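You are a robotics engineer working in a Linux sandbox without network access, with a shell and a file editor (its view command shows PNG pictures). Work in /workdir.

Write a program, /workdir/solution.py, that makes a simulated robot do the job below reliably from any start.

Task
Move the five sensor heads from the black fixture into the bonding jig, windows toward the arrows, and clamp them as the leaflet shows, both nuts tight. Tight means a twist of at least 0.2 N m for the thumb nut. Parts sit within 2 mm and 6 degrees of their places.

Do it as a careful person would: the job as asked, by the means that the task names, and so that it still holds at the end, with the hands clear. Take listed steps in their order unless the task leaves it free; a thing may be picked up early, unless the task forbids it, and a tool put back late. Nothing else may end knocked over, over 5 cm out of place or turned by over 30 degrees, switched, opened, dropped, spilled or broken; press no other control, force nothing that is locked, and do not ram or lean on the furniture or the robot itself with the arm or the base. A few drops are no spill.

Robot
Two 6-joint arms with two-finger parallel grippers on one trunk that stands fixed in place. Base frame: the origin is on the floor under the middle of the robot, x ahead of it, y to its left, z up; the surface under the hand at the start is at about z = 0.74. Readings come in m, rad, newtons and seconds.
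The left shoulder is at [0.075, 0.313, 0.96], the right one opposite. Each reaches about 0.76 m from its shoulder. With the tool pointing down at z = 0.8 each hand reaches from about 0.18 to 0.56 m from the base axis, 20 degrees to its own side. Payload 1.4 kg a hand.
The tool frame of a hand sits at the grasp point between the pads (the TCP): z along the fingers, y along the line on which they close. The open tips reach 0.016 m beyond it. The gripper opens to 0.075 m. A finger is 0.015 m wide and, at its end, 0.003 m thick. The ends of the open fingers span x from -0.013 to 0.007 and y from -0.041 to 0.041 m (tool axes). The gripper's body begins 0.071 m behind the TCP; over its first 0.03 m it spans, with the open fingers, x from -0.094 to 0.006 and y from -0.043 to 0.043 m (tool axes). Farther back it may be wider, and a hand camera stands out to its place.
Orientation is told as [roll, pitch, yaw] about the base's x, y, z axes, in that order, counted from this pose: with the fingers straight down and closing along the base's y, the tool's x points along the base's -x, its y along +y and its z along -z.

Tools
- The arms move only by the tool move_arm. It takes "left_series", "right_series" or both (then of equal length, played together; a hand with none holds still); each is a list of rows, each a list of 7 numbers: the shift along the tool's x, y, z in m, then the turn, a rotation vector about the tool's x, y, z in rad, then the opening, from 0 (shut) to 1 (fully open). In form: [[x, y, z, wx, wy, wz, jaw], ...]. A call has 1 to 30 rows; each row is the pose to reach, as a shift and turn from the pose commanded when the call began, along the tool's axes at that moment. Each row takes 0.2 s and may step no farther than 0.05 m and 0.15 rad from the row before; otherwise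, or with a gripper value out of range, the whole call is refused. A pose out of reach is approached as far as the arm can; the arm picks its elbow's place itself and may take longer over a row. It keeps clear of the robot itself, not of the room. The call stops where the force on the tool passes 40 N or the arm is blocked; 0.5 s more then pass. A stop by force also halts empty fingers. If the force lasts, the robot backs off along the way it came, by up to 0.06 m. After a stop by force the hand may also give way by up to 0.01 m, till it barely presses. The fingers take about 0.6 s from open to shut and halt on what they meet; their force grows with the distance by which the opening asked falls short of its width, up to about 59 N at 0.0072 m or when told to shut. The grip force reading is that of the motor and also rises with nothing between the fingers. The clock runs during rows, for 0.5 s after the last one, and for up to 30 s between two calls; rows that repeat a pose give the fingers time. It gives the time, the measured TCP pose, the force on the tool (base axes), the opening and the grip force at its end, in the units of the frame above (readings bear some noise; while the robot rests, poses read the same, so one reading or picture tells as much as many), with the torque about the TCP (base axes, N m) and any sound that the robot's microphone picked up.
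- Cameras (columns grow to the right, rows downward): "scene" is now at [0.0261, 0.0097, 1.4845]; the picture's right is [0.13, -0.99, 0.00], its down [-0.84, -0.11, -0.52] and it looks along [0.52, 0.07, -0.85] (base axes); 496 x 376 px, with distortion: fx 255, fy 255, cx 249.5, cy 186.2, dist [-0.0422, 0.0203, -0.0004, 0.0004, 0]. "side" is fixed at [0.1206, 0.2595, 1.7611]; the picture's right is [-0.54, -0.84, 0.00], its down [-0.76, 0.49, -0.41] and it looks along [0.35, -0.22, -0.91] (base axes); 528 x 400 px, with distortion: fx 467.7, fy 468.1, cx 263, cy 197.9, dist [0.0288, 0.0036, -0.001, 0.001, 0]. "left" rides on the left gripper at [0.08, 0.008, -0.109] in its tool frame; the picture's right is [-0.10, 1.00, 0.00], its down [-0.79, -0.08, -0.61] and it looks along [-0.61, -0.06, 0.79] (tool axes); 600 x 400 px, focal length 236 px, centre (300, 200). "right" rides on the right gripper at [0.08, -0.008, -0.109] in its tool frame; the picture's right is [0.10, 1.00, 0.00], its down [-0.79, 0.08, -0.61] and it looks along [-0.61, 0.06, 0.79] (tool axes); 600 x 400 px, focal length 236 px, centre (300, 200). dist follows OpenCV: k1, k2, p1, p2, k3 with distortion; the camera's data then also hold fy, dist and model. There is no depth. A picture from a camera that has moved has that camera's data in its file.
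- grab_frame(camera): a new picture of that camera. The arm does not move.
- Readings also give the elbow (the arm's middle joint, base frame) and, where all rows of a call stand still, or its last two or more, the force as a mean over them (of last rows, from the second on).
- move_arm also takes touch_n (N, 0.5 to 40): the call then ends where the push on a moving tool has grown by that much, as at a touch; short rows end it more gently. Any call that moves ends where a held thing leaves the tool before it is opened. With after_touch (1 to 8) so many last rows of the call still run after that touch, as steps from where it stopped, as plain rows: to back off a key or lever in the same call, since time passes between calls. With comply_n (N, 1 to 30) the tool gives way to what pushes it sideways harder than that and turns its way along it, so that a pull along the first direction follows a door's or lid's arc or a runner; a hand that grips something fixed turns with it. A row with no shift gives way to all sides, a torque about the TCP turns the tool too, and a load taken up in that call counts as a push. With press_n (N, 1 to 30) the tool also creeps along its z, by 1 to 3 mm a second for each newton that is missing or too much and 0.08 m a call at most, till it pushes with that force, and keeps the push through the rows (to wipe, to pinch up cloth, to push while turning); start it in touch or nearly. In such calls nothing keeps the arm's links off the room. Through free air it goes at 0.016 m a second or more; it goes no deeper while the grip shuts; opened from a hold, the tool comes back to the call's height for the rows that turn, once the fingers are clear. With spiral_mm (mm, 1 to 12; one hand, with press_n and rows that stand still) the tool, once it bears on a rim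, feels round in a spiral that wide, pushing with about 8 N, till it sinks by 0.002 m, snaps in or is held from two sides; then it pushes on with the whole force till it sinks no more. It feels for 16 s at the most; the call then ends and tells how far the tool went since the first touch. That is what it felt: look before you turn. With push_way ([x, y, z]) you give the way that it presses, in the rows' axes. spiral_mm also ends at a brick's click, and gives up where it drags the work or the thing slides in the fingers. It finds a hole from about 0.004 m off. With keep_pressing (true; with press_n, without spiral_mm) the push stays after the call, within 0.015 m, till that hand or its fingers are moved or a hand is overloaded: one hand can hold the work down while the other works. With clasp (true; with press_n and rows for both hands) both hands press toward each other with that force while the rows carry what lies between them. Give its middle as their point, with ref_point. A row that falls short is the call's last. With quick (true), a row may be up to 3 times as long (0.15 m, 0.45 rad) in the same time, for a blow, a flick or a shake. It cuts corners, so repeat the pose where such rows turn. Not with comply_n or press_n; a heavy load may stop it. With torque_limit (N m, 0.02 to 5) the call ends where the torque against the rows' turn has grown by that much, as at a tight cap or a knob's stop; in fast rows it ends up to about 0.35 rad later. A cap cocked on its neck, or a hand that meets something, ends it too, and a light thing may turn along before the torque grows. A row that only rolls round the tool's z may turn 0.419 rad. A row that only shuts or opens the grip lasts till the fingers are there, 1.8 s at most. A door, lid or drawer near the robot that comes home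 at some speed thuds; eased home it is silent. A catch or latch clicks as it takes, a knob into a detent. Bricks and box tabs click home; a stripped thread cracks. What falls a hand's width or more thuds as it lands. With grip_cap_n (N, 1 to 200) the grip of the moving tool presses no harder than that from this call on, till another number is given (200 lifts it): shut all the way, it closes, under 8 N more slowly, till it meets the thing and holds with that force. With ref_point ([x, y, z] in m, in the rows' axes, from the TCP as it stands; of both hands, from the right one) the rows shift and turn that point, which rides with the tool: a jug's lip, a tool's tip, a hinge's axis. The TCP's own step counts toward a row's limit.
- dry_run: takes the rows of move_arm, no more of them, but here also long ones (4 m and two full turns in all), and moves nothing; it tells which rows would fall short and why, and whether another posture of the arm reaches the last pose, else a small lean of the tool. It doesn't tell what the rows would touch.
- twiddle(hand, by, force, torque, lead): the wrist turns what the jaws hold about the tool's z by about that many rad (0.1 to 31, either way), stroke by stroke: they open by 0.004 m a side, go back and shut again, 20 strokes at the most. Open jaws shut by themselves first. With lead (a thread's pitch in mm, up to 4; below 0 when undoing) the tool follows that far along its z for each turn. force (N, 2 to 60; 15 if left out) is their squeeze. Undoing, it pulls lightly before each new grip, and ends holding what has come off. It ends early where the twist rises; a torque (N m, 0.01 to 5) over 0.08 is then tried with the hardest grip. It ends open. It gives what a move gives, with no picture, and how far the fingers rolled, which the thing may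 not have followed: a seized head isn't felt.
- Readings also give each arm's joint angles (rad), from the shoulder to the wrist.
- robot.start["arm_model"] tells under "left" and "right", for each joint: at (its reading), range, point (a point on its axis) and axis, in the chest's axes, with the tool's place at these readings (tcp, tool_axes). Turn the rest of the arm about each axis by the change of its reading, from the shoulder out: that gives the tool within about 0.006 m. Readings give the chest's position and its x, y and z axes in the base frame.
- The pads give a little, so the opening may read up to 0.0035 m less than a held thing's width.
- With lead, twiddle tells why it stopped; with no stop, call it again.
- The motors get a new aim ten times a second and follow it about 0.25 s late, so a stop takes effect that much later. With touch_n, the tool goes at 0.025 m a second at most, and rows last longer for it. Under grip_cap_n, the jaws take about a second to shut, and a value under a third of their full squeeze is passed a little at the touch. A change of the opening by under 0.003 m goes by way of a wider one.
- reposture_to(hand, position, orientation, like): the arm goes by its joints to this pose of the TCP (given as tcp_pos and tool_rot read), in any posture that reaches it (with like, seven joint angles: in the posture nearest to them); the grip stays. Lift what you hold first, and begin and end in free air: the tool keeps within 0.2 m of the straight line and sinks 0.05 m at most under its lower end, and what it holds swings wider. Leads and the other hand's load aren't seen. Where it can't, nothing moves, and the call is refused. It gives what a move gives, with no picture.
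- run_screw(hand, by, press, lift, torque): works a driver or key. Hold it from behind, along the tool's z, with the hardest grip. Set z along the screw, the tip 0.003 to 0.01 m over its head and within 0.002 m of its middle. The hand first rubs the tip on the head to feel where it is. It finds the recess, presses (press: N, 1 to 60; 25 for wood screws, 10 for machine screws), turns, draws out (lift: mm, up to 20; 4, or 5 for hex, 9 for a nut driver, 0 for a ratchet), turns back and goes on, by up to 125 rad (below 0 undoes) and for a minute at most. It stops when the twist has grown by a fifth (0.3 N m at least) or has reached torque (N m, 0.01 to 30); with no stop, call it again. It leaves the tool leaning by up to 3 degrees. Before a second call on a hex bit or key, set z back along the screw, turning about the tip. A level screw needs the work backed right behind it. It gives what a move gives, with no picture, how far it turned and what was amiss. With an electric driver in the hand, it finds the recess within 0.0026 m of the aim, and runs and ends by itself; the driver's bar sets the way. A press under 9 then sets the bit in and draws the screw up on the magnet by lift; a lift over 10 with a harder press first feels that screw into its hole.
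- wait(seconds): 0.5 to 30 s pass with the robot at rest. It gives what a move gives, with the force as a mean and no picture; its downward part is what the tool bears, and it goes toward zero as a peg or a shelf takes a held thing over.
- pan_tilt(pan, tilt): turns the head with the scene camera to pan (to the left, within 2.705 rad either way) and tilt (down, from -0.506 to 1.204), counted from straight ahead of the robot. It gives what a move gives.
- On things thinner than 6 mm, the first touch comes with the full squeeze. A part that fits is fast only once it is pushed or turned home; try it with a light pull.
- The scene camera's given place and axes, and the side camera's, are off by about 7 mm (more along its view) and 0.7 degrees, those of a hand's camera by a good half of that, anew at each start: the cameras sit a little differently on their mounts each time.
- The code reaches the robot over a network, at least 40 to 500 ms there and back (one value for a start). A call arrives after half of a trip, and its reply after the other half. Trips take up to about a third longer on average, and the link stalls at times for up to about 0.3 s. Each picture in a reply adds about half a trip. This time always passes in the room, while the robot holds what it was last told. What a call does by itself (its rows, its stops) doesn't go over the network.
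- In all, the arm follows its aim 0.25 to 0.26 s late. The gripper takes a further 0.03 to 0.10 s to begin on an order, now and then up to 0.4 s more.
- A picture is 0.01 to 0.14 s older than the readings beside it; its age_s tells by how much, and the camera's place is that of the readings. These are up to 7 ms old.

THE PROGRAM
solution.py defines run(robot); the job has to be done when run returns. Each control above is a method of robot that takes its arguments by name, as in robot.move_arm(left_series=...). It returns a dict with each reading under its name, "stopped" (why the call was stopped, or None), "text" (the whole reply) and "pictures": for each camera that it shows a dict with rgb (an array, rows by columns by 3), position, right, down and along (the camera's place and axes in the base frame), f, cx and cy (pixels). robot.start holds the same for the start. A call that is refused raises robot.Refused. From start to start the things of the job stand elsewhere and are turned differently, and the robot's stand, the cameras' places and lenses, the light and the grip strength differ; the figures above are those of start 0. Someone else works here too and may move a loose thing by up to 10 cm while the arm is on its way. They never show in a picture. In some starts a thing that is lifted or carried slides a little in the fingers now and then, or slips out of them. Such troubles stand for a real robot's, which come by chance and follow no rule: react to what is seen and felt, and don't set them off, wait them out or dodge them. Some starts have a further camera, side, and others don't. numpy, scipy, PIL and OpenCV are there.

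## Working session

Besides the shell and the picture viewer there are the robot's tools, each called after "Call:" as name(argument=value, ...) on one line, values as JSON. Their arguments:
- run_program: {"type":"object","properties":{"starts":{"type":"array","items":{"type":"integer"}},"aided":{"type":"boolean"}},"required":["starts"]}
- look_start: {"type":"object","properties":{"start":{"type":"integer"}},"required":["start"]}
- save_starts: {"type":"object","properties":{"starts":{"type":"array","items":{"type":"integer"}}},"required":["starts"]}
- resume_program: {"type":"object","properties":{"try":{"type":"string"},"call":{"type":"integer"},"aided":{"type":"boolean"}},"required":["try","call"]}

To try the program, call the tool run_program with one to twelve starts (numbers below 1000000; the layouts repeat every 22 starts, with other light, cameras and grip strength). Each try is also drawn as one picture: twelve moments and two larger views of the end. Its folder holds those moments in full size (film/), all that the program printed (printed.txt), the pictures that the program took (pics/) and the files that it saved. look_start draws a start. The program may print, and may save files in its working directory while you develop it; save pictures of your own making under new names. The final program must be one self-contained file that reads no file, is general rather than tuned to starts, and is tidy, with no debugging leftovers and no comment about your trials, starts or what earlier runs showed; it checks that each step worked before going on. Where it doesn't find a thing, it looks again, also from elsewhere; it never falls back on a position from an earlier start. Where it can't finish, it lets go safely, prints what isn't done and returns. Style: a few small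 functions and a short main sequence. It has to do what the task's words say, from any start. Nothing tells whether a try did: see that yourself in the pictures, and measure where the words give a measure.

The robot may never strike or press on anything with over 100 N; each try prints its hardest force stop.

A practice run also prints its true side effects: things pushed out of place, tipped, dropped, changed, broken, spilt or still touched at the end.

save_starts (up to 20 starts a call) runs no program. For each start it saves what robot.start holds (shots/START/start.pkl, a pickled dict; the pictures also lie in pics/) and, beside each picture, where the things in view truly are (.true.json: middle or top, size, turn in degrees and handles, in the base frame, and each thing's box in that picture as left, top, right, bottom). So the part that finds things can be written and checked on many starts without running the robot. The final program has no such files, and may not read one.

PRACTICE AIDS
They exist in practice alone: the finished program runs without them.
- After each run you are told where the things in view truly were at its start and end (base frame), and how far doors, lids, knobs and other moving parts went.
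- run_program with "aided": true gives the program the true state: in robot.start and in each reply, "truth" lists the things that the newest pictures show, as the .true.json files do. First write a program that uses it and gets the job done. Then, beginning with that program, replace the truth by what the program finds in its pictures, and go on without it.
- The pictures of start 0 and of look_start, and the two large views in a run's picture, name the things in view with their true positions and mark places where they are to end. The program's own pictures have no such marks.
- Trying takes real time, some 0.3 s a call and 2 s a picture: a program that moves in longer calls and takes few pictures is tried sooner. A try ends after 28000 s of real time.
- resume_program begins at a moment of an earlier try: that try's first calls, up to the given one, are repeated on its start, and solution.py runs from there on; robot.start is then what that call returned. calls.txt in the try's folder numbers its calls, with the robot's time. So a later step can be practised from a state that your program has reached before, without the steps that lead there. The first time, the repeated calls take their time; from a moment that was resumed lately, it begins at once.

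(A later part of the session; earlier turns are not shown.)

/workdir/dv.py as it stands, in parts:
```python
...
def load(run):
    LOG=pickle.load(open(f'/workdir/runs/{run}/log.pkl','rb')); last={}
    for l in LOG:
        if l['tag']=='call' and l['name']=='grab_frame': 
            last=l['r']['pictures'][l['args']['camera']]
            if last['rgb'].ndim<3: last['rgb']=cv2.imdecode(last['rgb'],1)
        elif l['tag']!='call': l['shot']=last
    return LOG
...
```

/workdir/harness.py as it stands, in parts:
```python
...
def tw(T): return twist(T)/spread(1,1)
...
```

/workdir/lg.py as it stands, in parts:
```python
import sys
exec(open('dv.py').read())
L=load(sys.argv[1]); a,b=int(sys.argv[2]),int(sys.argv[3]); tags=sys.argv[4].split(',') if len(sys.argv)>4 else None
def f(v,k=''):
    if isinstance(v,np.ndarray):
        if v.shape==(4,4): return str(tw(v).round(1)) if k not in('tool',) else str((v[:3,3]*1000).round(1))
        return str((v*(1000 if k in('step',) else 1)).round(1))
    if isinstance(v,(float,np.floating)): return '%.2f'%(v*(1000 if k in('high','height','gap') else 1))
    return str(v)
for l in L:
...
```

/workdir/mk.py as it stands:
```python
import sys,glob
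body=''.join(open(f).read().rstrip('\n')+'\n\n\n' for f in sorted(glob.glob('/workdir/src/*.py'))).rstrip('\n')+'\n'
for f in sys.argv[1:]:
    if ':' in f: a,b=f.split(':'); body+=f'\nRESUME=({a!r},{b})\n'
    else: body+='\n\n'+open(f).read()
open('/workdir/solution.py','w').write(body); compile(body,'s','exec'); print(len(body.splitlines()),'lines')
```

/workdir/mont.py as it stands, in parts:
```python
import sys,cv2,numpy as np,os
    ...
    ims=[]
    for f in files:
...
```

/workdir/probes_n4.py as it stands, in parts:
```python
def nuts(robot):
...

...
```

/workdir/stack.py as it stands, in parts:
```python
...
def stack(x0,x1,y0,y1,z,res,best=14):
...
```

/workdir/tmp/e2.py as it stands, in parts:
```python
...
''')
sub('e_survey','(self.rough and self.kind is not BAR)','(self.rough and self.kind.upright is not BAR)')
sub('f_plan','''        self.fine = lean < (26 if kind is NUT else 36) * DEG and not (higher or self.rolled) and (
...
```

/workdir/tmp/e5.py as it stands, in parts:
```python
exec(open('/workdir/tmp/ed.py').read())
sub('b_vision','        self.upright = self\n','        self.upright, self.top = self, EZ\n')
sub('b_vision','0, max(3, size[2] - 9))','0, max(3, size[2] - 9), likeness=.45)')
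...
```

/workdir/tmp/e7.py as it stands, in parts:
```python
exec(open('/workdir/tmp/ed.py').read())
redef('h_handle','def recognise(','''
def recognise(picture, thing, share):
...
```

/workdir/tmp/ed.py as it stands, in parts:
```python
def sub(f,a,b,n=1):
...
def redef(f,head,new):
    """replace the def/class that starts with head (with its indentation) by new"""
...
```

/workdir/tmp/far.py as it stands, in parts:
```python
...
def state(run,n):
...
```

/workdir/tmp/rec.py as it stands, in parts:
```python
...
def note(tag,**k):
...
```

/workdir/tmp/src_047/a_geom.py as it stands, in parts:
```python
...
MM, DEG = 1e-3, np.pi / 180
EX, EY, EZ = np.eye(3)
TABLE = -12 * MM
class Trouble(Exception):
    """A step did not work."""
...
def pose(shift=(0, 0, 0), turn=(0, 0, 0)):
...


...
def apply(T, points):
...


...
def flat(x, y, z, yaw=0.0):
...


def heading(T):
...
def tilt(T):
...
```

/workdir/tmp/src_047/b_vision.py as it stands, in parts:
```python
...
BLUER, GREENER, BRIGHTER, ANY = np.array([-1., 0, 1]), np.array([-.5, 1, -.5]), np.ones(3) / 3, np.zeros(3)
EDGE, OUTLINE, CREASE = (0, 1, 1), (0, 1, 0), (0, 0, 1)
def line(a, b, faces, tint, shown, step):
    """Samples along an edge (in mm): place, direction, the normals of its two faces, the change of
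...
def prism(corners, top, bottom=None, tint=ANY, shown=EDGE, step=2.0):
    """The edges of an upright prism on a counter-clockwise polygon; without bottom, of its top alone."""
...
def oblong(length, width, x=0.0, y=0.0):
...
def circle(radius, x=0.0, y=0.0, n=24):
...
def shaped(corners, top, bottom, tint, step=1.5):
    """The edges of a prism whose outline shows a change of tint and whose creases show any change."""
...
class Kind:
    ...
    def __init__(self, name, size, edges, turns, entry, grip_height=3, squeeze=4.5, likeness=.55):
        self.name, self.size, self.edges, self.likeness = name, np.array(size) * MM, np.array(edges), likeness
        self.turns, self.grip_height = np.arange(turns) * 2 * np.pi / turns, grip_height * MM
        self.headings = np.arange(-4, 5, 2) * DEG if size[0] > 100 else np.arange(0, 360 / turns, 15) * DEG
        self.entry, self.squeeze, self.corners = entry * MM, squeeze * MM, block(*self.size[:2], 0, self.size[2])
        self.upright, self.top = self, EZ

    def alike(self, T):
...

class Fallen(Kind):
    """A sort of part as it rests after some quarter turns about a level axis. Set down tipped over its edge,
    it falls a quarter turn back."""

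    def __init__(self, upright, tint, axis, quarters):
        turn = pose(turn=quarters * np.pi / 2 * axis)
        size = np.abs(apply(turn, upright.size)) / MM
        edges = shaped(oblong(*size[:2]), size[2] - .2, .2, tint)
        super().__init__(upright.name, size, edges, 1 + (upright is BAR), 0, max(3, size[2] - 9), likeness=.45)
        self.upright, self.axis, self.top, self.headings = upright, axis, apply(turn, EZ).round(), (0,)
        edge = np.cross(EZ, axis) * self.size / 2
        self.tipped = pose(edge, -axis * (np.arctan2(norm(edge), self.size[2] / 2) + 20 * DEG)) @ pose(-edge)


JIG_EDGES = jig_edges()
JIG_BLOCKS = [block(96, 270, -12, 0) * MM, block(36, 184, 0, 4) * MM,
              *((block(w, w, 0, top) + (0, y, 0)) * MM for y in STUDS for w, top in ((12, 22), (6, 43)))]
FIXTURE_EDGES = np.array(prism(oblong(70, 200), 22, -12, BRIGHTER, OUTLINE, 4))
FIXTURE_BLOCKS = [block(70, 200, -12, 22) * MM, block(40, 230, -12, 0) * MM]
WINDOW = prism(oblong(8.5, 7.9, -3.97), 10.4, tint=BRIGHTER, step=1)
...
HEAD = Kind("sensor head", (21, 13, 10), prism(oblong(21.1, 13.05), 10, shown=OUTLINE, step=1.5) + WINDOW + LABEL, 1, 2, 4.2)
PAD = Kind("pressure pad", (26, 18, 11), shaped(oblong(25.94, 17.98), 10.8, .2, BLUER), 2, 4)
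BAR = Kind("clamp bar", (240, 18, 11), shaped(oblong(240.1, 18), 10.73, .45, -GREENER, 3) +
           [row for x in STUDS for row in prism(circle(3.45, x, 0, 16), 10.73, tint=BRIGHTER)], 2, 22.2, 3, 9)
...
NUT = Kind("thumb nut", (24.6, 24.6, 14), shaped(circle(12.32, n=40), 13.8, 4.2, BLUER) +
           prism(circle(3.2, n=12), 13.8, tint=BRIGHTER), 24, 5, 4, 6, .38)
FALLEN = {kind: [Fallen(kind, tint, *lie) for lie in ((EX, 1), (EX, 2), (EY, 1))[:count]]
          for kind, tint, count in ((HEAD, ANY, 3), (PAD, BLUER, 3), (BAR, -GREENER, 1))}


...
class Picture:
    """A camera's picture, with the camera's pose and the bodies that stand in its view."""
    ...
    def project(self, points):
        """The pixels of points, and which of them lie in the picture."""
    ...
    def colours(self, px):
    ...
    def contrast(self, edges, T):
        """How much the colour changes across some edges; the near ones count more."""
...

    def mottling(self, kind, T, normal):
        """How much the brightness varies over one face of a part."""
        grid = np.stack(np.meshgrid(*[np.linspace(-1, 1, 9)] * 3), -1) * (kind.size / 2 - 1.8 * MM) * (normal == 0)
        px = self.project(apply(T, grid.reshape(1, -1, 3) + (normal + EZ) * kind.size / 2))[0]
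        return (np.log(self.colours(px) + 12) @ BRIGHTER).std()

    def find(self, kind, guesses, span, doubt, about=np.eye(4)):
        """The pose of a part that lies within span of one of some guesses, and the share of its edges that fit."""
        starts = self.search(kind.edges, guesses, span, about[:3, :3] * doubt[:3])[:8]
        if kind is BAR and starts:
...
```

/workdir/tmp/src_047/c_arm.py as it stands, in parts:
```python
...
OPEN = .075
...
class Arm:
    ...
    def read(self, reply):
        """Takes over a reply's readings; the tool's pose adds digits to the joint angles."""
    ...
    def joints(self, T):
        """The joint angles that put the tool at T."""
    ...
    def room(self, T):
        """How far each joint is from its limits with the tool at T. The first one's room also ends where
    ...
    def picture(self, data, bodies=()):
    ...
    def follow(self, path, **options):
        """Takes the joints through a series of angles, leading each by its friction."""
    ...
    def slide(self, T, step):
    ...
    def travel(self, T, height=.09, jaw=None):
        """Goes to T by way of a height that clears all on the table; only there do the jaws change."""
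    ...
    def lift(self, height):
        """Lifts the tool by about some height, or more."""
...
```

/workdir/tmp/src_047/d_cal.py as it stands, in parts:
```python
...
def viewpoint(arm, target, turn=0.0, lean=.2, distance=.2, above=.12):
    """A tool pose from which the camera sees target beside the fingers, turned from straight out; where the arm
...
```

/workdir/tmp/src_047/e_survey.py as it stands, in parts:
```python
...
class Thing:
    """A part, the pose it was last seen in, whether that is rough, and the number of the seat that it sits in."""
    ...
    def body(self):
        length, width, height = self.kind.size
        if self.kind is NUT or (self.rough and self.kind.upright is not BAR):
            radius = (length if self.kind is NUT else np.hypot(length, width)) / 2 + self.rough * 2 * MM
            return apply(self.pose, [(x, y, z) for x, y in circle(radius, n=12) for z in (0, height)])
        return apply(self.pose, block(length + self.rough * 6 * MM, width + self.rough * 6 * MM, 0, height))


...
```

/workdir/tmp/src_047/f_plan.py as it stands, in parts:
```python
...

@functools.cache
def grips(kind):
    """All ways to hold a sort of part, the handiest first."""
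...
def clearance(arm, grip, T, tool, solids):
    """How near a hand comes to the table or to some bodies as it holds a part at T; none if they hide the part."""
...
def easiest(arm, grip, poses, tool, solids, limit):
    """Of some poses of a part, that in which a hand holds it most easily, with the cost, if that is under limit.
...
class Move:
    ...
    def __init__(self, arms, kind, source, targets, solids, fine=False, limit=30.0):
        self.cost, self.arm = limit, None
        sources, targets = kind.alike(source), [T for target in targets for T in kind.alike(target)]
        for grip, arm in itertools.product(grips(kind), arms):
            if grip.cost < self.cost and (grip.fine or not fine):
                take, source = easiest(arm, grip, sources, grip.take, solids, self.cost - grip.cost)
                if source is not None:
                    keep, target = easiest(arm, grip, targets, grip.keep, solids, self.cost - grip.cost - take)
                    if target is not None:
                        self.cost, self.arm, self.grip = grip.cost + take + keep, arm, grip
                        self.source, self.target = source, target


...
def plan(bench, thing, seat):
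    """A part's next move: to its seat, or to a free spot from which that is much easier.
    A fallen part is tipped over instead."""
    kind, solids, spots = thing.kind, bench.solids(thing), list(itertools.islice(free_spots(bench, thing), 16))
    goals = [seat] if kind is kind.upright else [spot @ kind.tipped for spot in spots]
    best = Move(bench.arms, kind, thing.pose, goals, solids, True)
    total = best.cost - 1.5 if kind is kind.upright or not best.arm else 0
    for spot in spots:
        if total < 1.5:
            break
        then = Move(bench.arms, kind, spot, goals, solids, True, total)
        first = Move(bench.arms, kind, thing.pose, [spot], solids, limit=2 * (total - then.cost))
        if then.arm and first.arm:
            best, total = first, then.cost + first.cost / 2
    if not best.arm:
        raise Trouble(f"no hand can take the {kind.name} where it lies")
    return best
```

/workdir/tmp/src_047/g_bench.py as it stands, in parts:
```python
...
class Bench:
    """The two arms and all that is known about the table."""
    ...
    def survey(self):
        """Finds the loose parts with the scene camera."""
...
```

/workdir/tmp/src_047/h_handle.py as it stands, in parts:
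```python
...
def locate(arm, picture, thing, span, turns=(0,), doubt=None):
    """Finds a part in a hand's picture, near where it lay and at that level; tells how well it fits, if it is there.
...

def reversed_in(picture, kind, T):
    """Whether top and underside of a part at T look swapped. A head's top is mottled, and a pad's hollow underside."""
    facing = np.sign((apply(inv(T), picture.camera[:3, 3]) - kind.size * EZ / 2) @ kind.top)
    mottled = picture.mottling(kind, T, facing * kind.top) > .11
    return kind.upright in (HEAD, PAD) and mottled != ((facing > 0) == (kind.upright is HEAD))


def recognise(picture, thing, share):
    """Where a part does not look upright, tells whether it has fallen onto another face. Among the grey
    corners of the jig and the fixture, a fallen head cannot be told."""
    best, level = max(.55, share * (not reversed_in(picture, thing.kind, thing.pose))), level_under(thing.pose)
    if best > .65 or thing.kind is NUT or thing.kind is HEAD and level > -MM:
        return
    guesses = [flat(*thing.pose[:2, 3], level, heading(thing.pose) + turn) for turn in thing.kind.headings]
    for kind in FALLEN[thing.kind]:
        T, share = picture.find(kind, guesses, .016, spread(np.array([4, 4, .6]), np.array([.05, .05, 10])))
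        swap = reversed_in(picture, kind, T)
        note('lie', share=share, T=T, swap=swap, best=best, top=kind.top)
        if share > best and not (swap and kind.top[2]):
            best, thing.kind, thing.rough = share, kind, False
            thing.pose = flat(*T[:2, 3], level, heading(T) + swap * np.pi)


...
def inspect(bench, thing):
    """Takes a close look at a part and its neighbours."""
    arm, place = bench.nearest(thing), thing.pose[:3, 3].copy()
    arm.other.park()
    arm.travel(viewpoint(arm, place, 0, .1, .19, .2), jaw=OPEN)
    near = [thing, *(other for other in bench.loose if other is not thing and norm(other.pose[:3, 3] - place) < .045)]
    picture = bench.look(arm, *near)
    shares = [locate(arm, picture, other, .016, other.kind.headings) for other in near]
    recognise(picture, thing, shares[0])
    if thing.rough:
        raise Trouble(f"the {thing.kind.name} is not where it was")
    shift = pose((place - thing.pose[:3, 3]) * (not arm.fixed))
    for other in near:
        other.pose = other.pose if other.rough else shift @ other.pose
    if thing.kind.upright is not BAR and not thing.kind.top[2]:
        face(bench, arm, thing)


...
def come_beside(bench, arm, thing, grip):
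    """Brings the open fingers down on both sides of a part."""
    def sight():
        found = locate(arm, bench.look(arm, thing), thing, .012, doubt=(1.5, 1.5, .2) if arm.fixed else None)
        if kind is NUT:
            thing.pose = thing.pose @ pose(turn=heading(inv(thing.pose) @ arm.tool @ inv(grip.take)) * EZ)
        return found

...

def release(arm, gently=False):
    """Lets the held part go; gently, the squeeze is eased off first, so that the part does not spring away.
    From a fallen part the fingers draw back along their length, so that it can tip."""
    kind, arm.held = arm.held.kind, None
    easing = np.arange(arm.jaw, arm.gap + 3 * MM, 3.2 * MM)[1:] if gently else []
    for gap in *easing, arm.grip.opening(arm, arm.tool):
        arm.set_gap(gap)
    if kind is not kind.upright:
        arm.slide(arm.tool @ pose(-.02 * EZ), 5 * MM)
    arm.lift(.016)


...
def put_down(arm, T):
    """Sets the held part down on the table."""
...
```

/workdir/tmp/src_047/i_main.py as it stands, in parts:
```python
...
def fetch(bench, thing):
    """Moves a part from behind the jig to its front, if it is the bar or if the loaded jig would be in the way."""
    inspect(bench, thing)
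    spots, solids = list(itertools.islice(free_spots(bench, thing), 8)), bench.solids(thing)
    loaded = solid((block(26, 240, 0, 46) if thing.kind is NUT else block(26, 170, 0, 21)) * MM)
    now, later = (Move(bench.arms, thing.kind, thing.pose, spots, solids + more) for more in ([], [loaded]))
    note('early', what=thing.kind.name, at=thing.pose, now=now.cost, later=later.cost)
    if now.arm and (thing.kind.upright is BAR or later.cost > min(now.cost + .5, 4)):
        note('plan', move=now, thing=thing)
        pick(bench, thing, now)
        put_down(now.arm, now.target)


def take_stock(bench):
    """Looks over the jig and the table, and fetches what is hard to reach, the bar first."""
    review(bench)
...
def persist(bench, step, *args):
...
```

View /workdir/tmp/a.png

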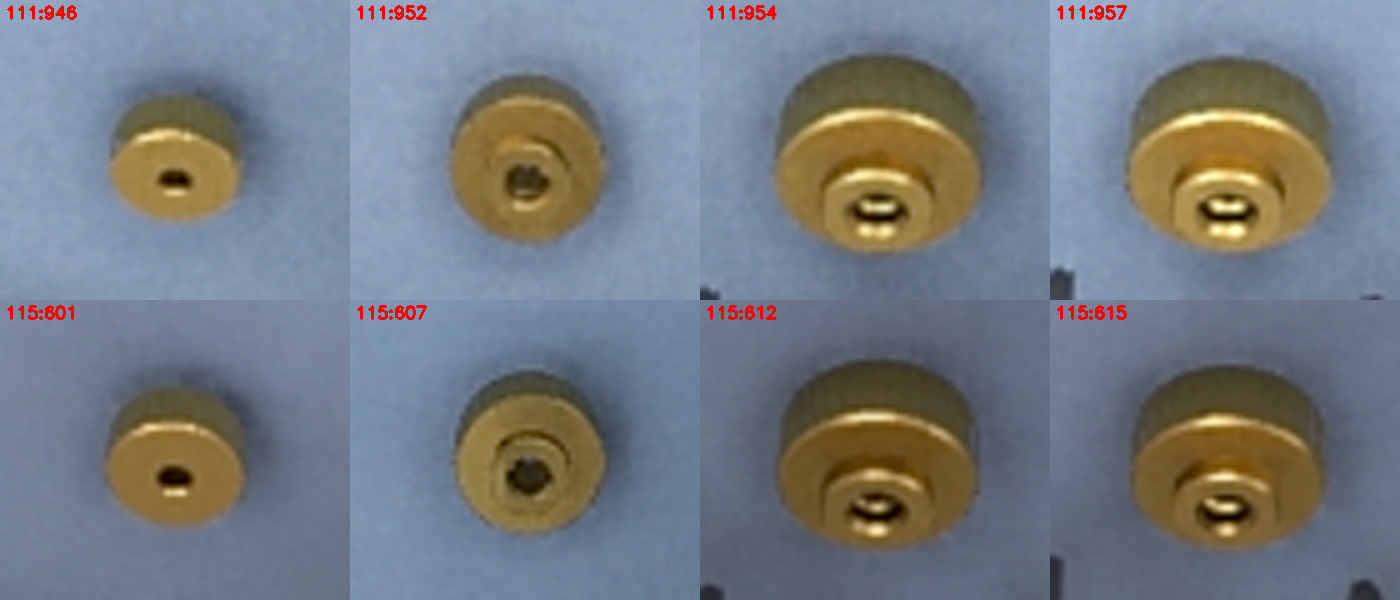

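```bash
cd /workdir && cat > tmp/nutstat.py <<'E'
import sys
exec(open('dv.py').read())
def feats(p,T):
    g=np.stack(np.meshgrid(*[np.linspace(-1,1,15)]*2),-1).reshape(-1,2)*10.5*MM
    out=[]
    for lo,hi in (4.7,10.5),(5.3,10),(0,10):
        r=norm(g,axis=1)/MM; k=(r>=lo)&(r<=hi)
        px=p.project(apply(T,np.c_[g[k],np.full(k.sum(),.0138)])[None])[0]
        v=(np.log(p.colours(px)+12)@BRIGHTER)[0]; A=np.c_[g[k],np.ones(k.sum())]
        out+=[v.std(),(v-A@np.linalg.lstsq(A,v)[0]).std()]
    return out
rows=[]
for run in sorted(glob.glob('runs/047_*')+glob.glob('runs/038_*')+glob.glob('runs/037_*')):
    L=load(run[5:]); tr=None; gap=0
    for l in L:
        if l['tag']=='call' and l['r'].get('truth'): tr=l['r']['truth']
        if l['tag']=='look': gap=l['gap']
        if l['tag']=='locate' and l['kind']=='thumb nut' and l['share']>.38 and l['T'][2,3]<0 and gap>.07:
            p=Picture(l['shot'],l['cam']); J=[t for t in tr if 'nut' in t['name']]
            up=any(t.get('tilt',0)>170 for t in J) and l['T'][0,3]<0
            rows.append((run[5:],l['n'],up,l['share'],*feats(p,l['T'])))
for up in False,True:
    X=np.array([r[3:] for r in rows if r[2]==up]); print(up,len(X)); print(np.percentile(X,[0,5,50,95,100],axis=0).round(3).__repr__() if 0 else np.array2string(np.percentile(X,[0,5,50,95,100],axis=0),precision=3))
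for r in sorted([r for r in rows if not r[2]],key=lambda r:-r[5])[:6]: print(r[:2],np.round(r[3:],3).tolist())
for r in sorted([r for r in rows if r[2]],key=lambda r:r[5])[:6]: print(r[:2],np.round(r[3:],3).tolist())
E
time python3 tmp/nutstat.py
```

```text
False 140
[[0.687 0.014 0.013 0.01  0.009 0.196 0.196]
 [0.795 0.018 0.017 0.015 0.012 0.222 0.222]
 [0.928 0.042 0.032 0.032 0.026 0.344 0.344]
 [0.976 0.065 0.064 0.053 0.042 0.41  0.409]
 [0.988 0.121 0.12  0.096 0.096 0.457 0.457]]
True 16
[[0.78  0.123 0.119 0.12  0.114 0.238 0.236]
 [0.819 0.127 0.123 0.127 0.121 0.248 0.246]
 [0.867 0.175 0.148 0.178 0.144 0.309 0.301]
 [0.903 0.234 0.196 0.244 0.199 0.387 0.375]
 [0.904 0.242 0.198 0.253 0.204 0.395 0.39 ]]
('037_start87', 57) [0.795, 0.121, 0.12, 0.096, 0.096, 0.242, 0.242]
('047_start109', 58) [0.795, 0.104, 0.103, 0.078, 0.077, 0.269, 0.269]
('038_start90', 375) [0.988, 0.084, 0.08, 0.07, 0.067, 0.446, 0.446]
('037_start67', 711) [0.833, 0.074, 0.073, 0.051, 0.048, 0.364, 0.363]
('047_start111', 1099) [0.928, 0.073, 0.072, 0.042, 0.041, 0.371, 0.37]
('047_start111', 946) [0.94, 0.067, 0.067, 0.033, 0.032, 0.362, 0.362]
('047_start115', 1068) [0.841, 0.123, 0.119, 0.12, 0.114, 0.279, 0.278]
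('047_start115', 1123) [0.902, 0.128, 0.124, 0.134, 0.128, 0.251, 0.25]
('047_start115', 712) [0.841, 0.133, 0.129, 0.129, 0.123, 0.253, 0.252]
('047_start115', 1164) [0.88, 0.142, 0.137, 0.138, 0.13, 0.252, 0.251]
('047_start115', 726) [0.866, 0.143, 0.137, 0.139, 0.129, 0.238, 0.236]
('047_start115', 1243) [0.904, 0.143, 0.138, 0.142, 0.135, 0.268, 0.266]
real	1m2.101s
user	0m59.420s
sys	0m2.404s
```

```bash
cd /workdir && cat > tmp/nutdump.py <<'E'
exec(open('dv.py').read())
rows=[]
for run in sorted(glob.glob('runs/047_*')+glob.glob('runs/038_*')+glob.glob('runs/037_*')):
    L=load(run[5:]); tr=None; gap=0
    for l in L:
        if l['tag']=='call' and l['r'].get('truth'): tr=l['r']['truth']
        if l['tag']=='look': gap=l['gap']
        if l['tag']=='locate' and l['kind']=='thumb nut' and l['share']>.38 and l['T'][2,3]<0:
            J=[t for t in tr if 'nut' in t['name']]
            up=any(t.get('tilt',0)>170 for t in J) and l['T'][0,3]<0
            s=dict(l['shot']); s['rgb']=cv2.imencode('.png',s['rgb'])[1]
            rows.append(dict(run=run[5:],n=l['n'],up=up,share=l['share'],gap=gap,shot=s,cam=l['cam'],T=l['T']))
pickle.dump(rows,open('tmp/nuts.pkl','wb'))
E
python3 tmp/nutdump.py; cat > tmp/nutstat.py <<'E'
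exec(open('dv.py').read())
R=pickle.load(open('tmp/nuts.pkl','rb'))
def feats(p,T):
    g=np.stack(np.meshgrid(*[np.linspace(-1,1,15)]*2),-1).reshape(-1,2)*10.5*MM
    out=[]; r=norm(g,axis=1)/MM
    for lo,hi in (5.3,10),(5.8,10):
        k=(r>=lo)&(r<=hi)
        px=p.project(apply(T,np.c_[g[k],np.full(k.sum(),.0138)])[None])[0]
        v=(np.log(p.colours(px)+12)@BRIGHTER)[0]; out+=[v.std()]
    ring=np.array(prism(circle(6.8),18)); out.append(p.contrast(ring,T))
    e=apply(inv(T),p.camera[:3,3]); out+=[np.degrees(np.arctan2(np.hypot(*e[:2]),e[2])),norm(e)]
    return out
for r in R:
    r['shot']['rgb']=cv2.imdecode(r['shot']['rgb'],1); r['f']=[r['share'],*feats(Picture(r['shot'],r['cam']),r['T'])]
for close in False,True:
  for up in False,True:
    X=np.array([r['f'] for r in R if r['up']==up and (r['gap']<.07)==close]); print('close',close,'up',up,len(X)); print(np.array2string(np.percentile(X,[0,5,50,95,100],axis=0),precision=3))
for r in sorted([r for r in R if not r['up']],key=lambda r:-r['f'][1])[:10]: print(r['run'],r['n'],r['gap'],np.round(r['f'],3).tolist())
E
python3 tmp/nutstat.py
```

```text
close False up False 140
[[ 0.687  0.01   0.009  0.215 23.762  0.198]
 [ 0.795  0.015  0.015  0.258 24.567  0.204]
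 [ 0.928  0.032  0.028  0.456 29.363  0.217]
 [ 0.976  0.053  0.054  0.79  49.945  0.251]
 [ 0.988  0.096  0.097  0.917 54.969  0.262]]
close False up True 16
[[ 0.78   0.12   0.097  0.68  24.284  0.209]
 [ 0.819  0.127  0.099  0.723 24.39   0.21 ]
 [ 0.867  0.178  0.167  0.838 24.999  0.213]
 [ 0.903  0.244  0.228  0.886 25.848  0.216]
 [ 0.904  0.253  0.237  0.901 25.975  0.216]]
close True up False 266
[[ 0.59   0.008  0.008  0.301 35.81   0.13 ]
 [ 0.699  0.011  0.01   0.544 42.755  0.141]
 [ 0.843  0.019  0.019  0.671 47.494  0.151]
 [ 0.952  0.07   0.066  0.747 70.878  0.161]
 [ 1.     0.128  0.126  0.991 78.478  0.177]]
close True up True 51
[[ 0.512  0.227  0.209  0.848 43.102  0.146]
 [ 0.533  0.244  0.233  0.898 43.302  0.147]
 [ 0.639  0.271  0.263  0.931 45.385  0.152]
 [ 0.679  0.361  0.33   0.973 49.84   0.156]
 [ 0.707  0.372  0.343  0.98  50.051  0.159]]
047_start109 63 0.0343 [0.759, 0.128, 0.126, 0.563, 72.008, 0.142]
037_start87 64 0.035 [0.59, 0.114, 0.114, 0.991, 78.478, 0.15]
037_start74 100 0.034 [0.732, 0.097, 0.097, 0.301, 73.393, 0.136]
037_start87 57 0.075 [0.795, 0.096, 0.097, 0.917, 54.969, 0.262]
037_start87 59 0.035 [0.807, 0.095, 0.098, 0.643, 73.981, 0.149]
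047_start112 629 0.0335 [0.699, 0.093, 0.095, 0.699, 69.539, 0.142]
038_start92 621 0.0365 [0.768, 0.09, 0.09, 0.675, 43.751, 0.159]
047_start109 66 0.0343 [0.639, 0.089, 0.087, 0.632, 75.376, 0.139]
038_start92 618 0.0365 [0.771, 0.081, 0.082, 0.672, 43.984, 0.16]
038_start92 616 0.0365 [0.878, 0.081, 0.082, 0.624, 43.641, 0.157]
```

```bash
cd /workdir && python3 - <<'E'
exec(open('/workdir/tmp/ed.py').read())
sub('b_vision','''        self.upright, self.top = self, EZ
''','''        self.upright, self.top, self.axis, self.round = self, EZ, EY, turns > 2
''')
redef('b_vision','class Fallen(','''
class Fallen(Kind):
    """A sort of part as it rests after some quarter turns about a level axis; a nut is told by its disc alone.
    Set down tipped over its edge, it falls a quarter turn back."""

    def __init__(self, upright, tint, axis, quarters):
        turn = pose(turn=quarters * np.pi / 2 * axis)
        size = np.abs(apply(turn, upright.size / MM - upright.round * 4.4 * EZ))
        edges, turns = shaped(oblong(*size[:2]), size[2] - .2, .2, tint), 1 + (upright is BAR)
        if upright.round:
            ring, turns = circle(12.32, n=40), 8 if quarters == 2 else 1
            edges = np.array(shaped(ring, 4.8, -4.8, tint) + prism(ring, 4.8, -4.8, ANY, CREASE)[1::3])
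            edges[:, :12] = apply(turn, edges[:, :12].reshape(-1, 3)).reshape(-1, 12)
            edges[:, 2] += size[2] / 2 * MM
        super().__init__(upright.name, size, edges, turns, 0, np.clip(size[2] - 9, 3, 9), likeness=.45)
        self.upright, self.axis, self.top, self.headings = upright, axis, apply(turn, EZ).round(), (0,)
        edge = np.cross(EZ, axis) * self.size / 2
        self.tipped = pose(edge, -axis * (np.arctan2(norm(edge), self.size[2] / 2) + 20 * DEG)) @ pose(-edge)
''')
sub('b_vision','''FALLEN = {kind: [Fallen(kind, tint, *lie) for lie in ((EX, 1), (EX, 2), (EY, 1))[:count]]
          for kind, tint, count in ((HEAD, ANY, 3), (PAD, BLUER, 3), (BAR, -GREENER, 1))}
''','''LIES = (EX, 1), (EX, 2), (EY, 1), (EY, 2)
FALLEN = {kind: [Fallen(kind, tint, *lie) for lie in lies] for kind, tint, lies in
          ((HEAD, ANY, LIES[:3]), (PAD, BLUER, LIES[:3]), (BAR, -GREENER, LIES[:1]), (NUT, BLUER, LIES[2:]))}
''')
redef('b_vision','    def mottling(','''
    def mottling(self, kind, T, normal):
        """How much the brightness varies over one face of a part; of a nut, round its hole."""
        grid = np.stack(np.meshgrid(*[np.linspace(-1, 1, 9)] * 3), -1) * (kind.size / 2 - 1.8 * MM) * (normal == 0)
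        if kind.upright.round:
            grid = grid[np.abs(norm(grid, axis=-1) - 7.5 * MM) < 2.4 * MM]
        px = self.project(apply(T, grid.reshape(1, -1, 3) + (normal + EZ) * kind.size / 2))[0]
        return (np.log(self.colours(px) + 12) @ BRIGHTER).std()
''')
sub('e_survey','''        if self.kind is NUT or (self.rough and self.kind.upright is not BAR):
            radius = (length if self.kind is NUT else np.hypot(length, width)) / 2 + self.rough * 2 * MM''','''        if self.kind.round or (self.rough and self.kind.upright is not BAR):
            radius = (length if self.kind.round else np.hypot(length, width)) / 2 + self.rough * 2 * MM''')
sub('f_plan','''        sources, targets = kind.alike(source), [T for target in targets for T in kind.alike(target)]
''','''        sources = kind.alike(source)
        targets = [T for target in targets for T in kind.alike(target) if abs(T[2, :3] @ kind.axis) < .01]
''')
sub('f_plan','''    goals = [seat] if kind is kind.upright else [spot @ kind.tipped for spot in spots]
''','''    goals = [seat] if kind is kind.upright else [T @ kind.tipped for spot in spots for T in kind.alike(spot)]
''')
redef('h_handle','def reversed_in(','''
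def reversed_in(picture, kind, T):
    """Whether top and underside of a part at T look swapped. A head's top is mottled, and so are the
    undersides of a pad, which is hollow, and of a nut, which has a collar."""
    facing = np.sign((apply(inv(T), picture.camera[:3, 3]) - kind.size * EZ / 2) @ kind.top)
    mottled = picture.mottling(kind, T, facing * kind.top) > (.15 if kind.upright is NUT else .11)
    return kind.upright is not BAR and mottled != ((facing > 0) == (kind.upright is HEAD))
''')
sub('h_handle','''    if best > .65 or thing.kind is NUT or thing.kind is HEAD and level > -MM:
        return
    guesses = [flat(*thing.pose[:2, 3], level, heading(thing.pose) + turn) for turn in thing.kind.headings]
''','''    if best > .65 or thing.kind is HEAD and level > -MM:
        return
    turns = (BAR if thing.kind is BAR else PAD).headings
    guesses = [flat(*thing.pose[:2, 3], level, heading(thing.pose) + turn) for turn in turns]
''')
sub('h_handle','''    arm.travel(viewpoint(arm, place, 0, .1, .19, .2), jaw=OPEN)
''','''    arm.travel(viewpoint(arm, place, 0, *((.35, .15) if thing.kind is NUT else (.1, .19)), .2), jaw=OPEN)
''')
sub('h_handle','''        if kind is NUT:
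            thing.pose = thing.pose @ pose(turn=heading''','''        if kind.round:
            thing.pose = thing.pose @ pose(turn=heading''')
# rake
sub('f_plan','''@functools.cache
def grips(''','''class Hook(Grip):
    """The fingertips, nearly shut, behind the bar."""

    def __init__(self, kind, lean, along):
        super().__init__(kind, np.pi / 2, lean, 0, kind.size[1] / 2 + (10 + 8 * np.tan(lean)) * MM, 0)
        self.width, self.take, self.cost = 0, pose(along * EX) @ self.take, lean + abs(along) / .03


@functools.cache
def grips(''')
sub('h_handle','''def release(arm''','''def rake(bench, bar):
    """Draws a bar that lies too far off to be gripped toward the robot."""
    solids, ways = bench.solids(bar), []
    for arm, lean, along in itertools.product(bench.arms, range(20, 51, 5), range(-90, 91, 30)):
        hook = Hook(bar.kind, lean * DEG, along * MM)
        cost, T = easiest(arm, hook, bar.kind.alike(bar.pose), hook.take, solids, np.inf)
        ways.append((cost + hook.cost, arm, hook, T))
    cost, arm, hook, T = min(ways, key=lambda way: way[0])
    note('rake', cost=cost, arm=arm.side, lean=hook.lean / DEG, at=hook.take)
    if T is not None:
        bar.pose = T
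        come_beside(bench, arm, bar, hook)
        arm.slide(pose(-T[:3, 1] * min(.06, T[0, 3] - .075)) @ arm.tool, 5 * MM)
        arm.slide(pose(T[:3, 1] * .01) @ arm.tool, 5 * MM)
        arm.lift(.016)


def release(arm''')
sub('i_main','''        put_down(now.arm, now.target)
''','''        put_down(now.arm, now.target)
    elif thing.kind.upright is BAR and thing.pose[0, 3] > .11:
        rake(bench, thing)
        raise Trouble("the clamp bar lay out of reach")
''')
E
cat > tmp/n1.py <<'E'
exec(open('tmp/far.py').read())
R=pickle.load(open('tmp/nuts.pkl','rb'))
class A: fixed=False; fix=np.eye(4)
from collections import Counter
C=Counter()
for r in R:
    if r['gap']>.07 or (not r['up'] and hash(r['n'])%3): continue
    r['shot']['rgb']=cv2.imdecode(r['shot']['rgb'],1); p=Picture(r['shot'],r['cam'])
    th=Thing(NUT,flat(*r['T'][:3,3])@flat(.003,-.004,0)); s=locate(A,p,th,.016,NUT.headings); recognise(p,th,s)
    C[(r['up'],tuple(th.kind.top))]+=1
    if r['up']!=(th.kind.top[2]<0) or not th.kind.top[2]: print(r['run'],r['n'],r['up'],s,th.kind.top)
print(C)
b=state('047_start111',946) if os.path.exists('runs/047_start111/state_946.pkl') else None
for k in FALLEN[NUT]:
    th=Thing(k,flat(-.109,-.124,TABLE,1.),False); b.loose=[t for t in b.loose if t.pose[0,3]>0]
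    t=time.time(); m=plan(b,th,None); print(k.size,len(grips(k)),m.cost,m.arm.side,m.grip.lean/DEG,m.grip.roll/DEG,m.grip.yaw/DEG,tw(m.source),tw(m.target),tilt(m.target)/DEG,time.time()-t, m.arm.room(m.target@m.grip.keep))
E
ls runs/047_start111/state_9*; time python3 tmp/n1.py
```

```text
runs/047_start111/state_922.pkl
runs/047_start111/state_946.pkl
runs/047_start111/state_99.pkl
Counter({(False, (np.float64(0.0), np.float64(0.0), np.float64(1.0))): 102, (np.True_, (np.float64(0.0), np.float64(0.0), np.float64(-1.0))): 51})
[0.01 0.02 0.02] 792 0.36002421710426274 right 10.0 0.0 0.0 [-109.  -124.   -12.     0.     0.    57.3] [-160.84   -0.84   -8.83   16.21  -39.14   42.99] 41.31791227546156 0.19731903076171875 [0.39 1.4  0.61 0.76 1.45 1.94]
[0.02 0.02 0.01] 88 5.352151317970738 right 50.0 0.0 0.0 [-109.  -124.   -12.     0.     0.    12.3] [-151.5   -88.5     0.3    34.67   83.69  -35.47] 88.68208772453845 5.515089750289917 [0.89 0.79 0.54 0.31 0.93 1.22]
real	2m31.481s
user	2m18.599s
sys	0m13.007s
```

```bash
cd /workdir && python3 - <<'E'
exec(open('/workdir/tmp/ed.py').read())
sub('b_vision','''            edges = np.array(shaped(ring, 4.8, -4.8, tint) + prism(ring, 4.8, -4.8, ANY, CREASE)[1::3])
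''','''            edges = np.array(shaped(ring, 4.8, -4.8, tint) + [row for row in prism(ring, 0, -4.8, ANY, CREASE) if row[8] < 0])
''')
sub('h_handle','''        arm.slide(pose(-T[:3, 1] * min(.06, T[0, 3] - .075)) @ arm.tool, 5 * MM)
        arm.slide(pose(T[:3, 1] * .01) @ arm.tool, 5 * MM)
''','''        for way in -np.clip(bar.body()[:, 0].min() - .065, .02, .06), .01:
            arm.slide(pose(way * T[:3, 1]) @ arm.tool, 5 * MM)
''')
E
ls runs/047_start122/state_* | head -30 | xargs -n1 basename | tr '\n' ' '; cat > tmp/probe_stock.py <<'E'
def run(robot):
    bench = Bench(robot)
    persist(bench, take_stock)
    bench.survey(); print([(t['name'][-4:], np.round(t['centre'], 3).tolist(), t['tilt']) for t in bench.robot.truth if 'bar' in t['name']])
E
python3 mk.py 047_start122:62 tmp/probe_stock.py harness.py
```

```text
state_1020.pkl state_1058.pkl state_1060.pkl state_117.pkl state_176.pkl state_244.pkl state_289.pkl state_366.pkl state_370.pkl state_372.pkl state_397.pkl state_44.pkl state_442.pkl state_46.pkl state_486.pkl state_534.pkl state_583.pkl state_62.pkl state_626.pkl state_645.pkl state_68.pkl state_690.pkl state_716.pkl state_72.pkl state_74.pkl state_754.pkl state_792.pkl state_830.pkl state_868.pkl state_906.pkl 1668 lines
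```

Call:
resume_program(try="047_start122", call=62, aided=true)

```text
start 122: the program ran to its end; ended at 304 s after 63 calls; force stops 0; side effects: none; picture: runs/048_start122/film.png
truly, at the start (base frame, m): sensor head middle [0.52, 0.413, 0.779], turned -90.0 degrees; pressure pad middle [0.361, 0.028, 0.745], turned 15.0 degrees; sensor head middle [0.52, 0.374, 0.779], turned -90.0 degrees; pressure pad middle [0.582, -0.062, 0.745], turned -137.0 degrees; sensor head middle [0.52, 0.335, 0.779], turned -90.0 degrees; pressure pad middle [0.574, -0.346, 0.749], turned -150.0 degrees; sensor head middle [0.52, 0.296, 0.779], turned -90.0 degrees; pressure pad middle [0.673, -0.153, 0.745], turned -138.0 degrees; sensor head middle [0.52, 0.257, 0.779], turned -90.0 degrees; pressure pad middle [0.365, -0.083, 0.745], turned 21.0 degrees; clamp bar middle [0.631, 0.017, 0.745], turned -87.0 degrees; thumb nut middle [0.304, -0.155, 0.747], turned 136.0 degrees; thumb nut middle [0.463, -0.437, 0.747], turned -81.0 degrees; kitting tray middle [0.526, -0.264, 0.744], turned -90.0 degrees
truly, at the end (base frame, m): sensor head middle [0.52, 0.413, 0.779], turned -90.0 degrees; pressure pad middle [0.361, 0.028, 0.745], turned 15.0 degrees; sensor head middle [0.52, 0.374, 0.779], turned -90.0 degrees; pressure pad middle [0.582, -0.062, 0.745], turned -137.0 degrees; sensor head middle [0.52, 0.335, 0.779], turned -90.0 degrees; pressure pad middle [0.574, -0.346, 0.749], turned -150.0 degrees; sensor head middle [0.52, 0.296, 0.779], turned -90.0 degrees; pressure pad middle [0.341, -0.029, 0.745], turned -134.0 degrees; sensor head middle [0.52, 0.257, 0.779], turned -90.0 degrees; pressure pad middle [0.365, -0.083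, 0.745], turned 21.0 degrees; clamp bar middle [0.677, 0.103, 0.745], turned -91.0 degrees; thumb nut middle [0.304, -0.155, 0.747], turned 136.0 degrees; thumb nut middle [0.463, -0.437, 0.747], turned -81.0 degrees
T 68 the clamp bar lay out of reach
T 74 not all parts are within easy reach
T 80 the clamp bar lay out of reach
T 86 not all parts are within easy reach
T 92 the clamp bar lay out of reach
T 98 not all parts are within easy reach
T 104 the clamp bar lay out of reach
T 110 not all parts are within easy reach
T 116 the clamp bar lay out of reach
T 122 not all parts are within easy reach
[(' bar', [0.677, 0.103, 0.745], 0)]
```

```bash
cd /workdir; python3 lg.py 048_start122 0 80 rake,early,locate; cat > tmp/b2.py <<'E'
exec(open('tmp/far.py').read())
b=state('047_start122',68); th=Thing(BAR,flat(.177,.052,TABLE,89.2*DEG),False); b.loose=[t for t in b.loose if t.kind is not BAR]
solids=b.solids(th); print((b.scenery.leaflet[0]*1000).round())
for arm,lean,along in itertools.product(b.arms[:1],range(20,51,10),range(-90,91,45)):
    h=Hook(BAR,lean*DEG,along*MM)
    for T in BAR.alike(th.pose):
        r=arm.room(T@h.take)
        if r.min()>-.1: print(lean,along,r,round(clearance(arm,h,T,h.take,solids)*1000,1),round(clearance(arm,h,T,h.take,solids[:8])*1000,1),tw(T@h.take)[:3])
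E
python3 tmp/b2.py
```

```text
68 locate T=[176.9  52.8 -12.1   0.   -0.   89.2] share=0.73
68 early what=clamp bar at=[176.9  52.8 -12.    0.    0.   89.2] now=30.00 later=30.00
68 rake cost=inf arm=left lean=20.00 at=[ -90.    20.3   20.4 -116.4  116.4   20.5]
72 locate T=[  74.1 -397.4   -8.2   -0.     0.  -150.5] share=0.93
72 early what=pressure pad at=[  75.1 -395.7   -8.    -0.    -0.  -150.5] now=0.07 later=0.07
74 locate T=[  81.6 -112.4  -12.    -0.     0.  -137.5] share=0.87
74 early what=pressure pad at=[  81.6 -112.4  -12.    -0.    -0.  -137.5] now=0.83 later=0.83
80 locate T=[177.1  52.7 -12.1   0.   -0.   89.2] share=0.73
80 early what=clamp bar at=[177.1  52.7 -12.    0.    0.   89.2] now=30.00 later=30.00
80 rake cost=inf arm=left lean=20.00 at=[ -90.    20.3   20.4 -116.4  116.4   20.5]
[[ 189. -135.  -12.]
 [ 220.  293.  -12.]
 [ 379. -148.  -12.]
 [ 409.  279.  -12.]
 [ 279. -141.  258.]
 [ 310.  286.  258.]]
20 -90 [0.93 0.68 0.04 0.59 1.39 1.88] -21.6 49.8 [198.54 141.71   8.43]
20 -45 [0.86 0.67 0.04 0.59 1.36 1.81] -24.1 49.1 [197.91  96.71   8.43]
20 0 [0.8  0.67 0.04 0.58 1.34 1.75] -26.6 48.5 [197.28  51.72   8.43]
20 45 [0.73 0.67 0.04 0.58 1.32 1.69] -29.0 66.6 [196.65   6.72   8.43]
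20 90 [0.67 0.67 0.04 0.57 1.3  1.63] -31.5 67.6 [196.03 -38.27   8.43]
30 -90 [0.92 0.66 0.04 0.78 1.36 1.88] -2.3 31.8 [197.97 141.72   8.36]
30 -45 [0.85 0.66 0.04 0.77 1.32 1.82] -4.7 36.8 [197.34  96.72   8.36]
30 0 [0.78 0.66 0.04 0.76 1.29 1.76] -7.2 37.3 [196.71  51.72   8.36]
30 45 [0.72 0.66 0.04 0.76 1.26 1.7 ] -9.7 49.5 [196.09   6.73   8.36]
30 90 [0.66 0.66 0.04 0.75 1.23 1.65] -12.2 49.5 [195.46 -38.27   8.36]
40 -90 [0.91 0.63 0.04 0.98 1.33 1.89] 0.6 14.0 [197.91 141.72   7.76]
40 -45 [0.84 0.63 0.04 0.97 1.28 1.84] -1.9 26.7 [197.28  96.72   7.76]
40 0 [0.77 0.63 0.04 0.96 1.24 1.78] -4.4 27.2 [196.65  51.73   7.76]
40 45 [0.7  0.63 0.04 0.95 1.19 1.73] -6.9 27.2 [196.02   6.73   7.76]
40 90 [0.64 0.63 0.04 0.94 1.15 1.67] -9.3 27.2 [195.4  -38.27   7.76]
50 -90 [0.91 0.68 0.26 1.32 1.3  1.91] -1.2 5.2 [198.76 141.7    6.65]
50 -45 [0.83 0.61 0.11 1.23 1.25 1.86] -3.7 3.2 [198.13  96.71   6.65]
50 0 [0.76 0.58 0.04 1.19 1.19 1.81] -6.2 3.2 [197.5   51.71   6.65]
50 45 [0.69 0.58 0.04 1.17 1.14 1.76] -8.6 3.2 [196.87   6.72   6.65]
50 90 [0.62 0.58 0.04 1.15 1.09 1.72] -11.1 3.2 [196.25 -38.28   6.65]
```

```bash
cd /workdir && python3 - <<'E'
exec(open('/workdir/tmp/ed.py').read())
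redef('f_plan','class Hook(','''
class Touch(Grip):
    """The fingertips, nearly shut, on top of the bar, with the hand leant across it."""

    def __init__(self, kind, lean, along):
        super().__init__(kind, np.pi / 2, lean, 0, 0, kind.size[2] - kind.grip_height)
        self.width, self.take, self.cost = 0, pose(along * EX) @ self.take, lean + abs(along) / .03
''')
redef('h_handle','def rake(','''
def draw_near(bench, bar):
    """Presses lightly on a bar that lies too far off to be gripped, and draws it toward the robot."""
    solids, ways = bench.solids(bar), []
    for arm, lean, along in itertools.product(bench.arms, range(20, 51, 5), range(-90, 91, 30)):
        touch = Touch(bar.kind, lean * DEG, along * MM)
        cost, T = easiest(arm, touch, bar.kind.alike(bar.pose), touch.take, solids, np.inf)
        ways.append((cost + touch.cost, arm, touch, T))
    cost, arm, touch, T = min(ways, key=lambda way: way[0])
    note('rake', cost=cost, arm=arm.side, lean=touch.lean / DEG, at=touch.take)
    if T is not None:
        bar.pose, way = T, np.clip(bar.body()[:, 0].min() - .07, .02, .06)
        come_beside(bench, arm, bar, touch)
        start = pose(-.015 * EZ) @ arm.tool
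        arm.follow([arm.joints(start), *arm.line(start, pose(-way * T[:3, 1]) @ start, 4 * MM)])
        arm.lift(.016)
''')
sub('i_main','rake(bench, thing)','draw_near(bench, thing)')
E
sed -i 's/Hook(/Touch(/' tmp/b2.py; python3 tmp/b2.py | tail -12; python3 mk.py 047_start122:62 tmp/probe_stock.py harness.py
```

```text
30 45 [0.71 0.67 0.04 0.74 1.25 1.69] 15.3 57.5 [172.47   7.06  16.36]
30 90 [0.64 0.67 0.04 0.73 1.22 1.63] 12.8 57.5 [171.84 -37.94  16.36]
40 -90 [0.91 0.69 0.14 1.02 1.33 1.89] 15.9 15.9 [172.2  142.08  15.76]
40 -45 [0.83 0.64 0.04 0.96 1.28 1.83] 4.0 4.0 [171.57  97.08  15.76]
40 0 [0.76 0.64 0.04 0.95 1.23 1.77] 21.0 21.0 [170.94  52.08  15.76]
40 45 [0.69 0.64 0.04 0.93 1.19 1.71] 20.1 32.7 [170.31   7.09  15.76]
40 90 [0.62 0.64 0.04 0.92 1.14 1.66] 17.6 32.7 [169.69 -37.91  15.76]
50 -90 [0.9  0.84 0.56 1.46 1.3  1.9 ] 11.3 11.3 [170.23 142.1   14.65]
50 -45 [0.82 0.8  0.46 1.4  1.24 1.85] -1.8 -1.8 [169.6   97.11  14.65]
50 0 [0.74 0.72 0.3  1.3  1.18 1.8 ] 7.2 7.2 [168.97  52.11  14.65]
50 45 [0.67 0.6  0.04 1.15 1.12 1.75] 7.2 7.2 [168.34   7.12  14.65]
50 90 [0.6  0.6  0.04 1.13 1.07 1.7 ] 7.0 7.0 [167.71 -37.88  14.65]
1668 lines
```

Call:
resume_program(try="047_start122", call=62, aided=true)

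```text
start 122: the program ran to its end; ended at 389 s after 106 calls; force stops 0; side effects: none; picture: runs/049_start122/film.png
truly, at the start (base frame, m): sensor head middle [0.52, 0.413, 0.779], turned -90.0 degrees; pressure pad middle [0.361, 0.028, 0.745], turned 15.0 degrees; sensor head middle [0.52, 0.374, 0.779], turned -90.0 degrees; pressure pad middle [0.582, -0.062, 0.745], turned -137.0 degrees; sensor head middle [0.52, 0.335, 0.779], turned -90.0 degrees; pressure pad middle [0.574, -0.346, 0.749], turned -150.0 degrees; sensor head middle [0.52, 0.296, 0.779], turned -90.0 degrees; pressure pad middle [0.673, -0.153, 0.745], turned -138.0 degrees; sensor head middle [0.52, 0.257, 0.779], turned -90.0 degrees; pressure pad middle [0.365, -0.083, 0.745], turned 21.0 degrees; clamp bar middle [0.631, 0.017, 0.745], turned -87.0 degrees; thumb nut middle [0.304, -0.155, 0.747], turned 136.0 degrees; thumb nut middle [0.463, -0.437, 0.747], turned -81.0 degrees; kitting tray middle [0.526, -0.264, 0.744], turned -90.0 degrees
truly, at the end (base frame, m): sensor head middle [0.52, 0.413, 0.779], turned -90.0 degrees; pressure pad middle [0.361, 0.028, 0.745], turned 15.0 degrees; sensor head middle [0.52, 0.374, 0.779], turned -90.0 degrees; pressure pad middle [0.582, -0.062, 0.745], turned -137.0 degrees; sensor head middle [0.52, 0.335, 0.779], turned -90.0 degrees; pressure pad middle [0.574, -0.346, 0.749], turned -150.0 degrees; sensor head middle [0.52, 0.296, 0.779], turned -90.0 degrees; pressure pad middle [0.341, -0.029, 0.745], turned -134.0 degrees; sensor head middle [0.52, 0.257, 0.779], turned -90.0 degrees; pressure pad middle [0.365, -0.083, 0.745], turned 21.0 degrees; clamp bar middle [0.677, 0.103, 0.745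], turned -91.0 degrees; thumb nut middle [0.304, -0.155, 0.747], turned 136.0 degrees; thumb nut middle [0.463, -0.437, 0.747], turned -81.0 degrees
T 77 the clamp bar lay out of reach
T 83 not all parts are within easy reach
T 98 the clamp bar lay out of reach
T 104 not all parts are within easy reach
T 118 the clamp bar lay out of reach
T 124 not all parts are within easy reach
T 138 the clamp bar lay out of reach
T 144 not all parts are within easy reach
T 159 the clamp bar lay out of reach
T 165 not all parts are within easy reach
[(' bar', [0.677, 0.103, 0.745], 0)]
```

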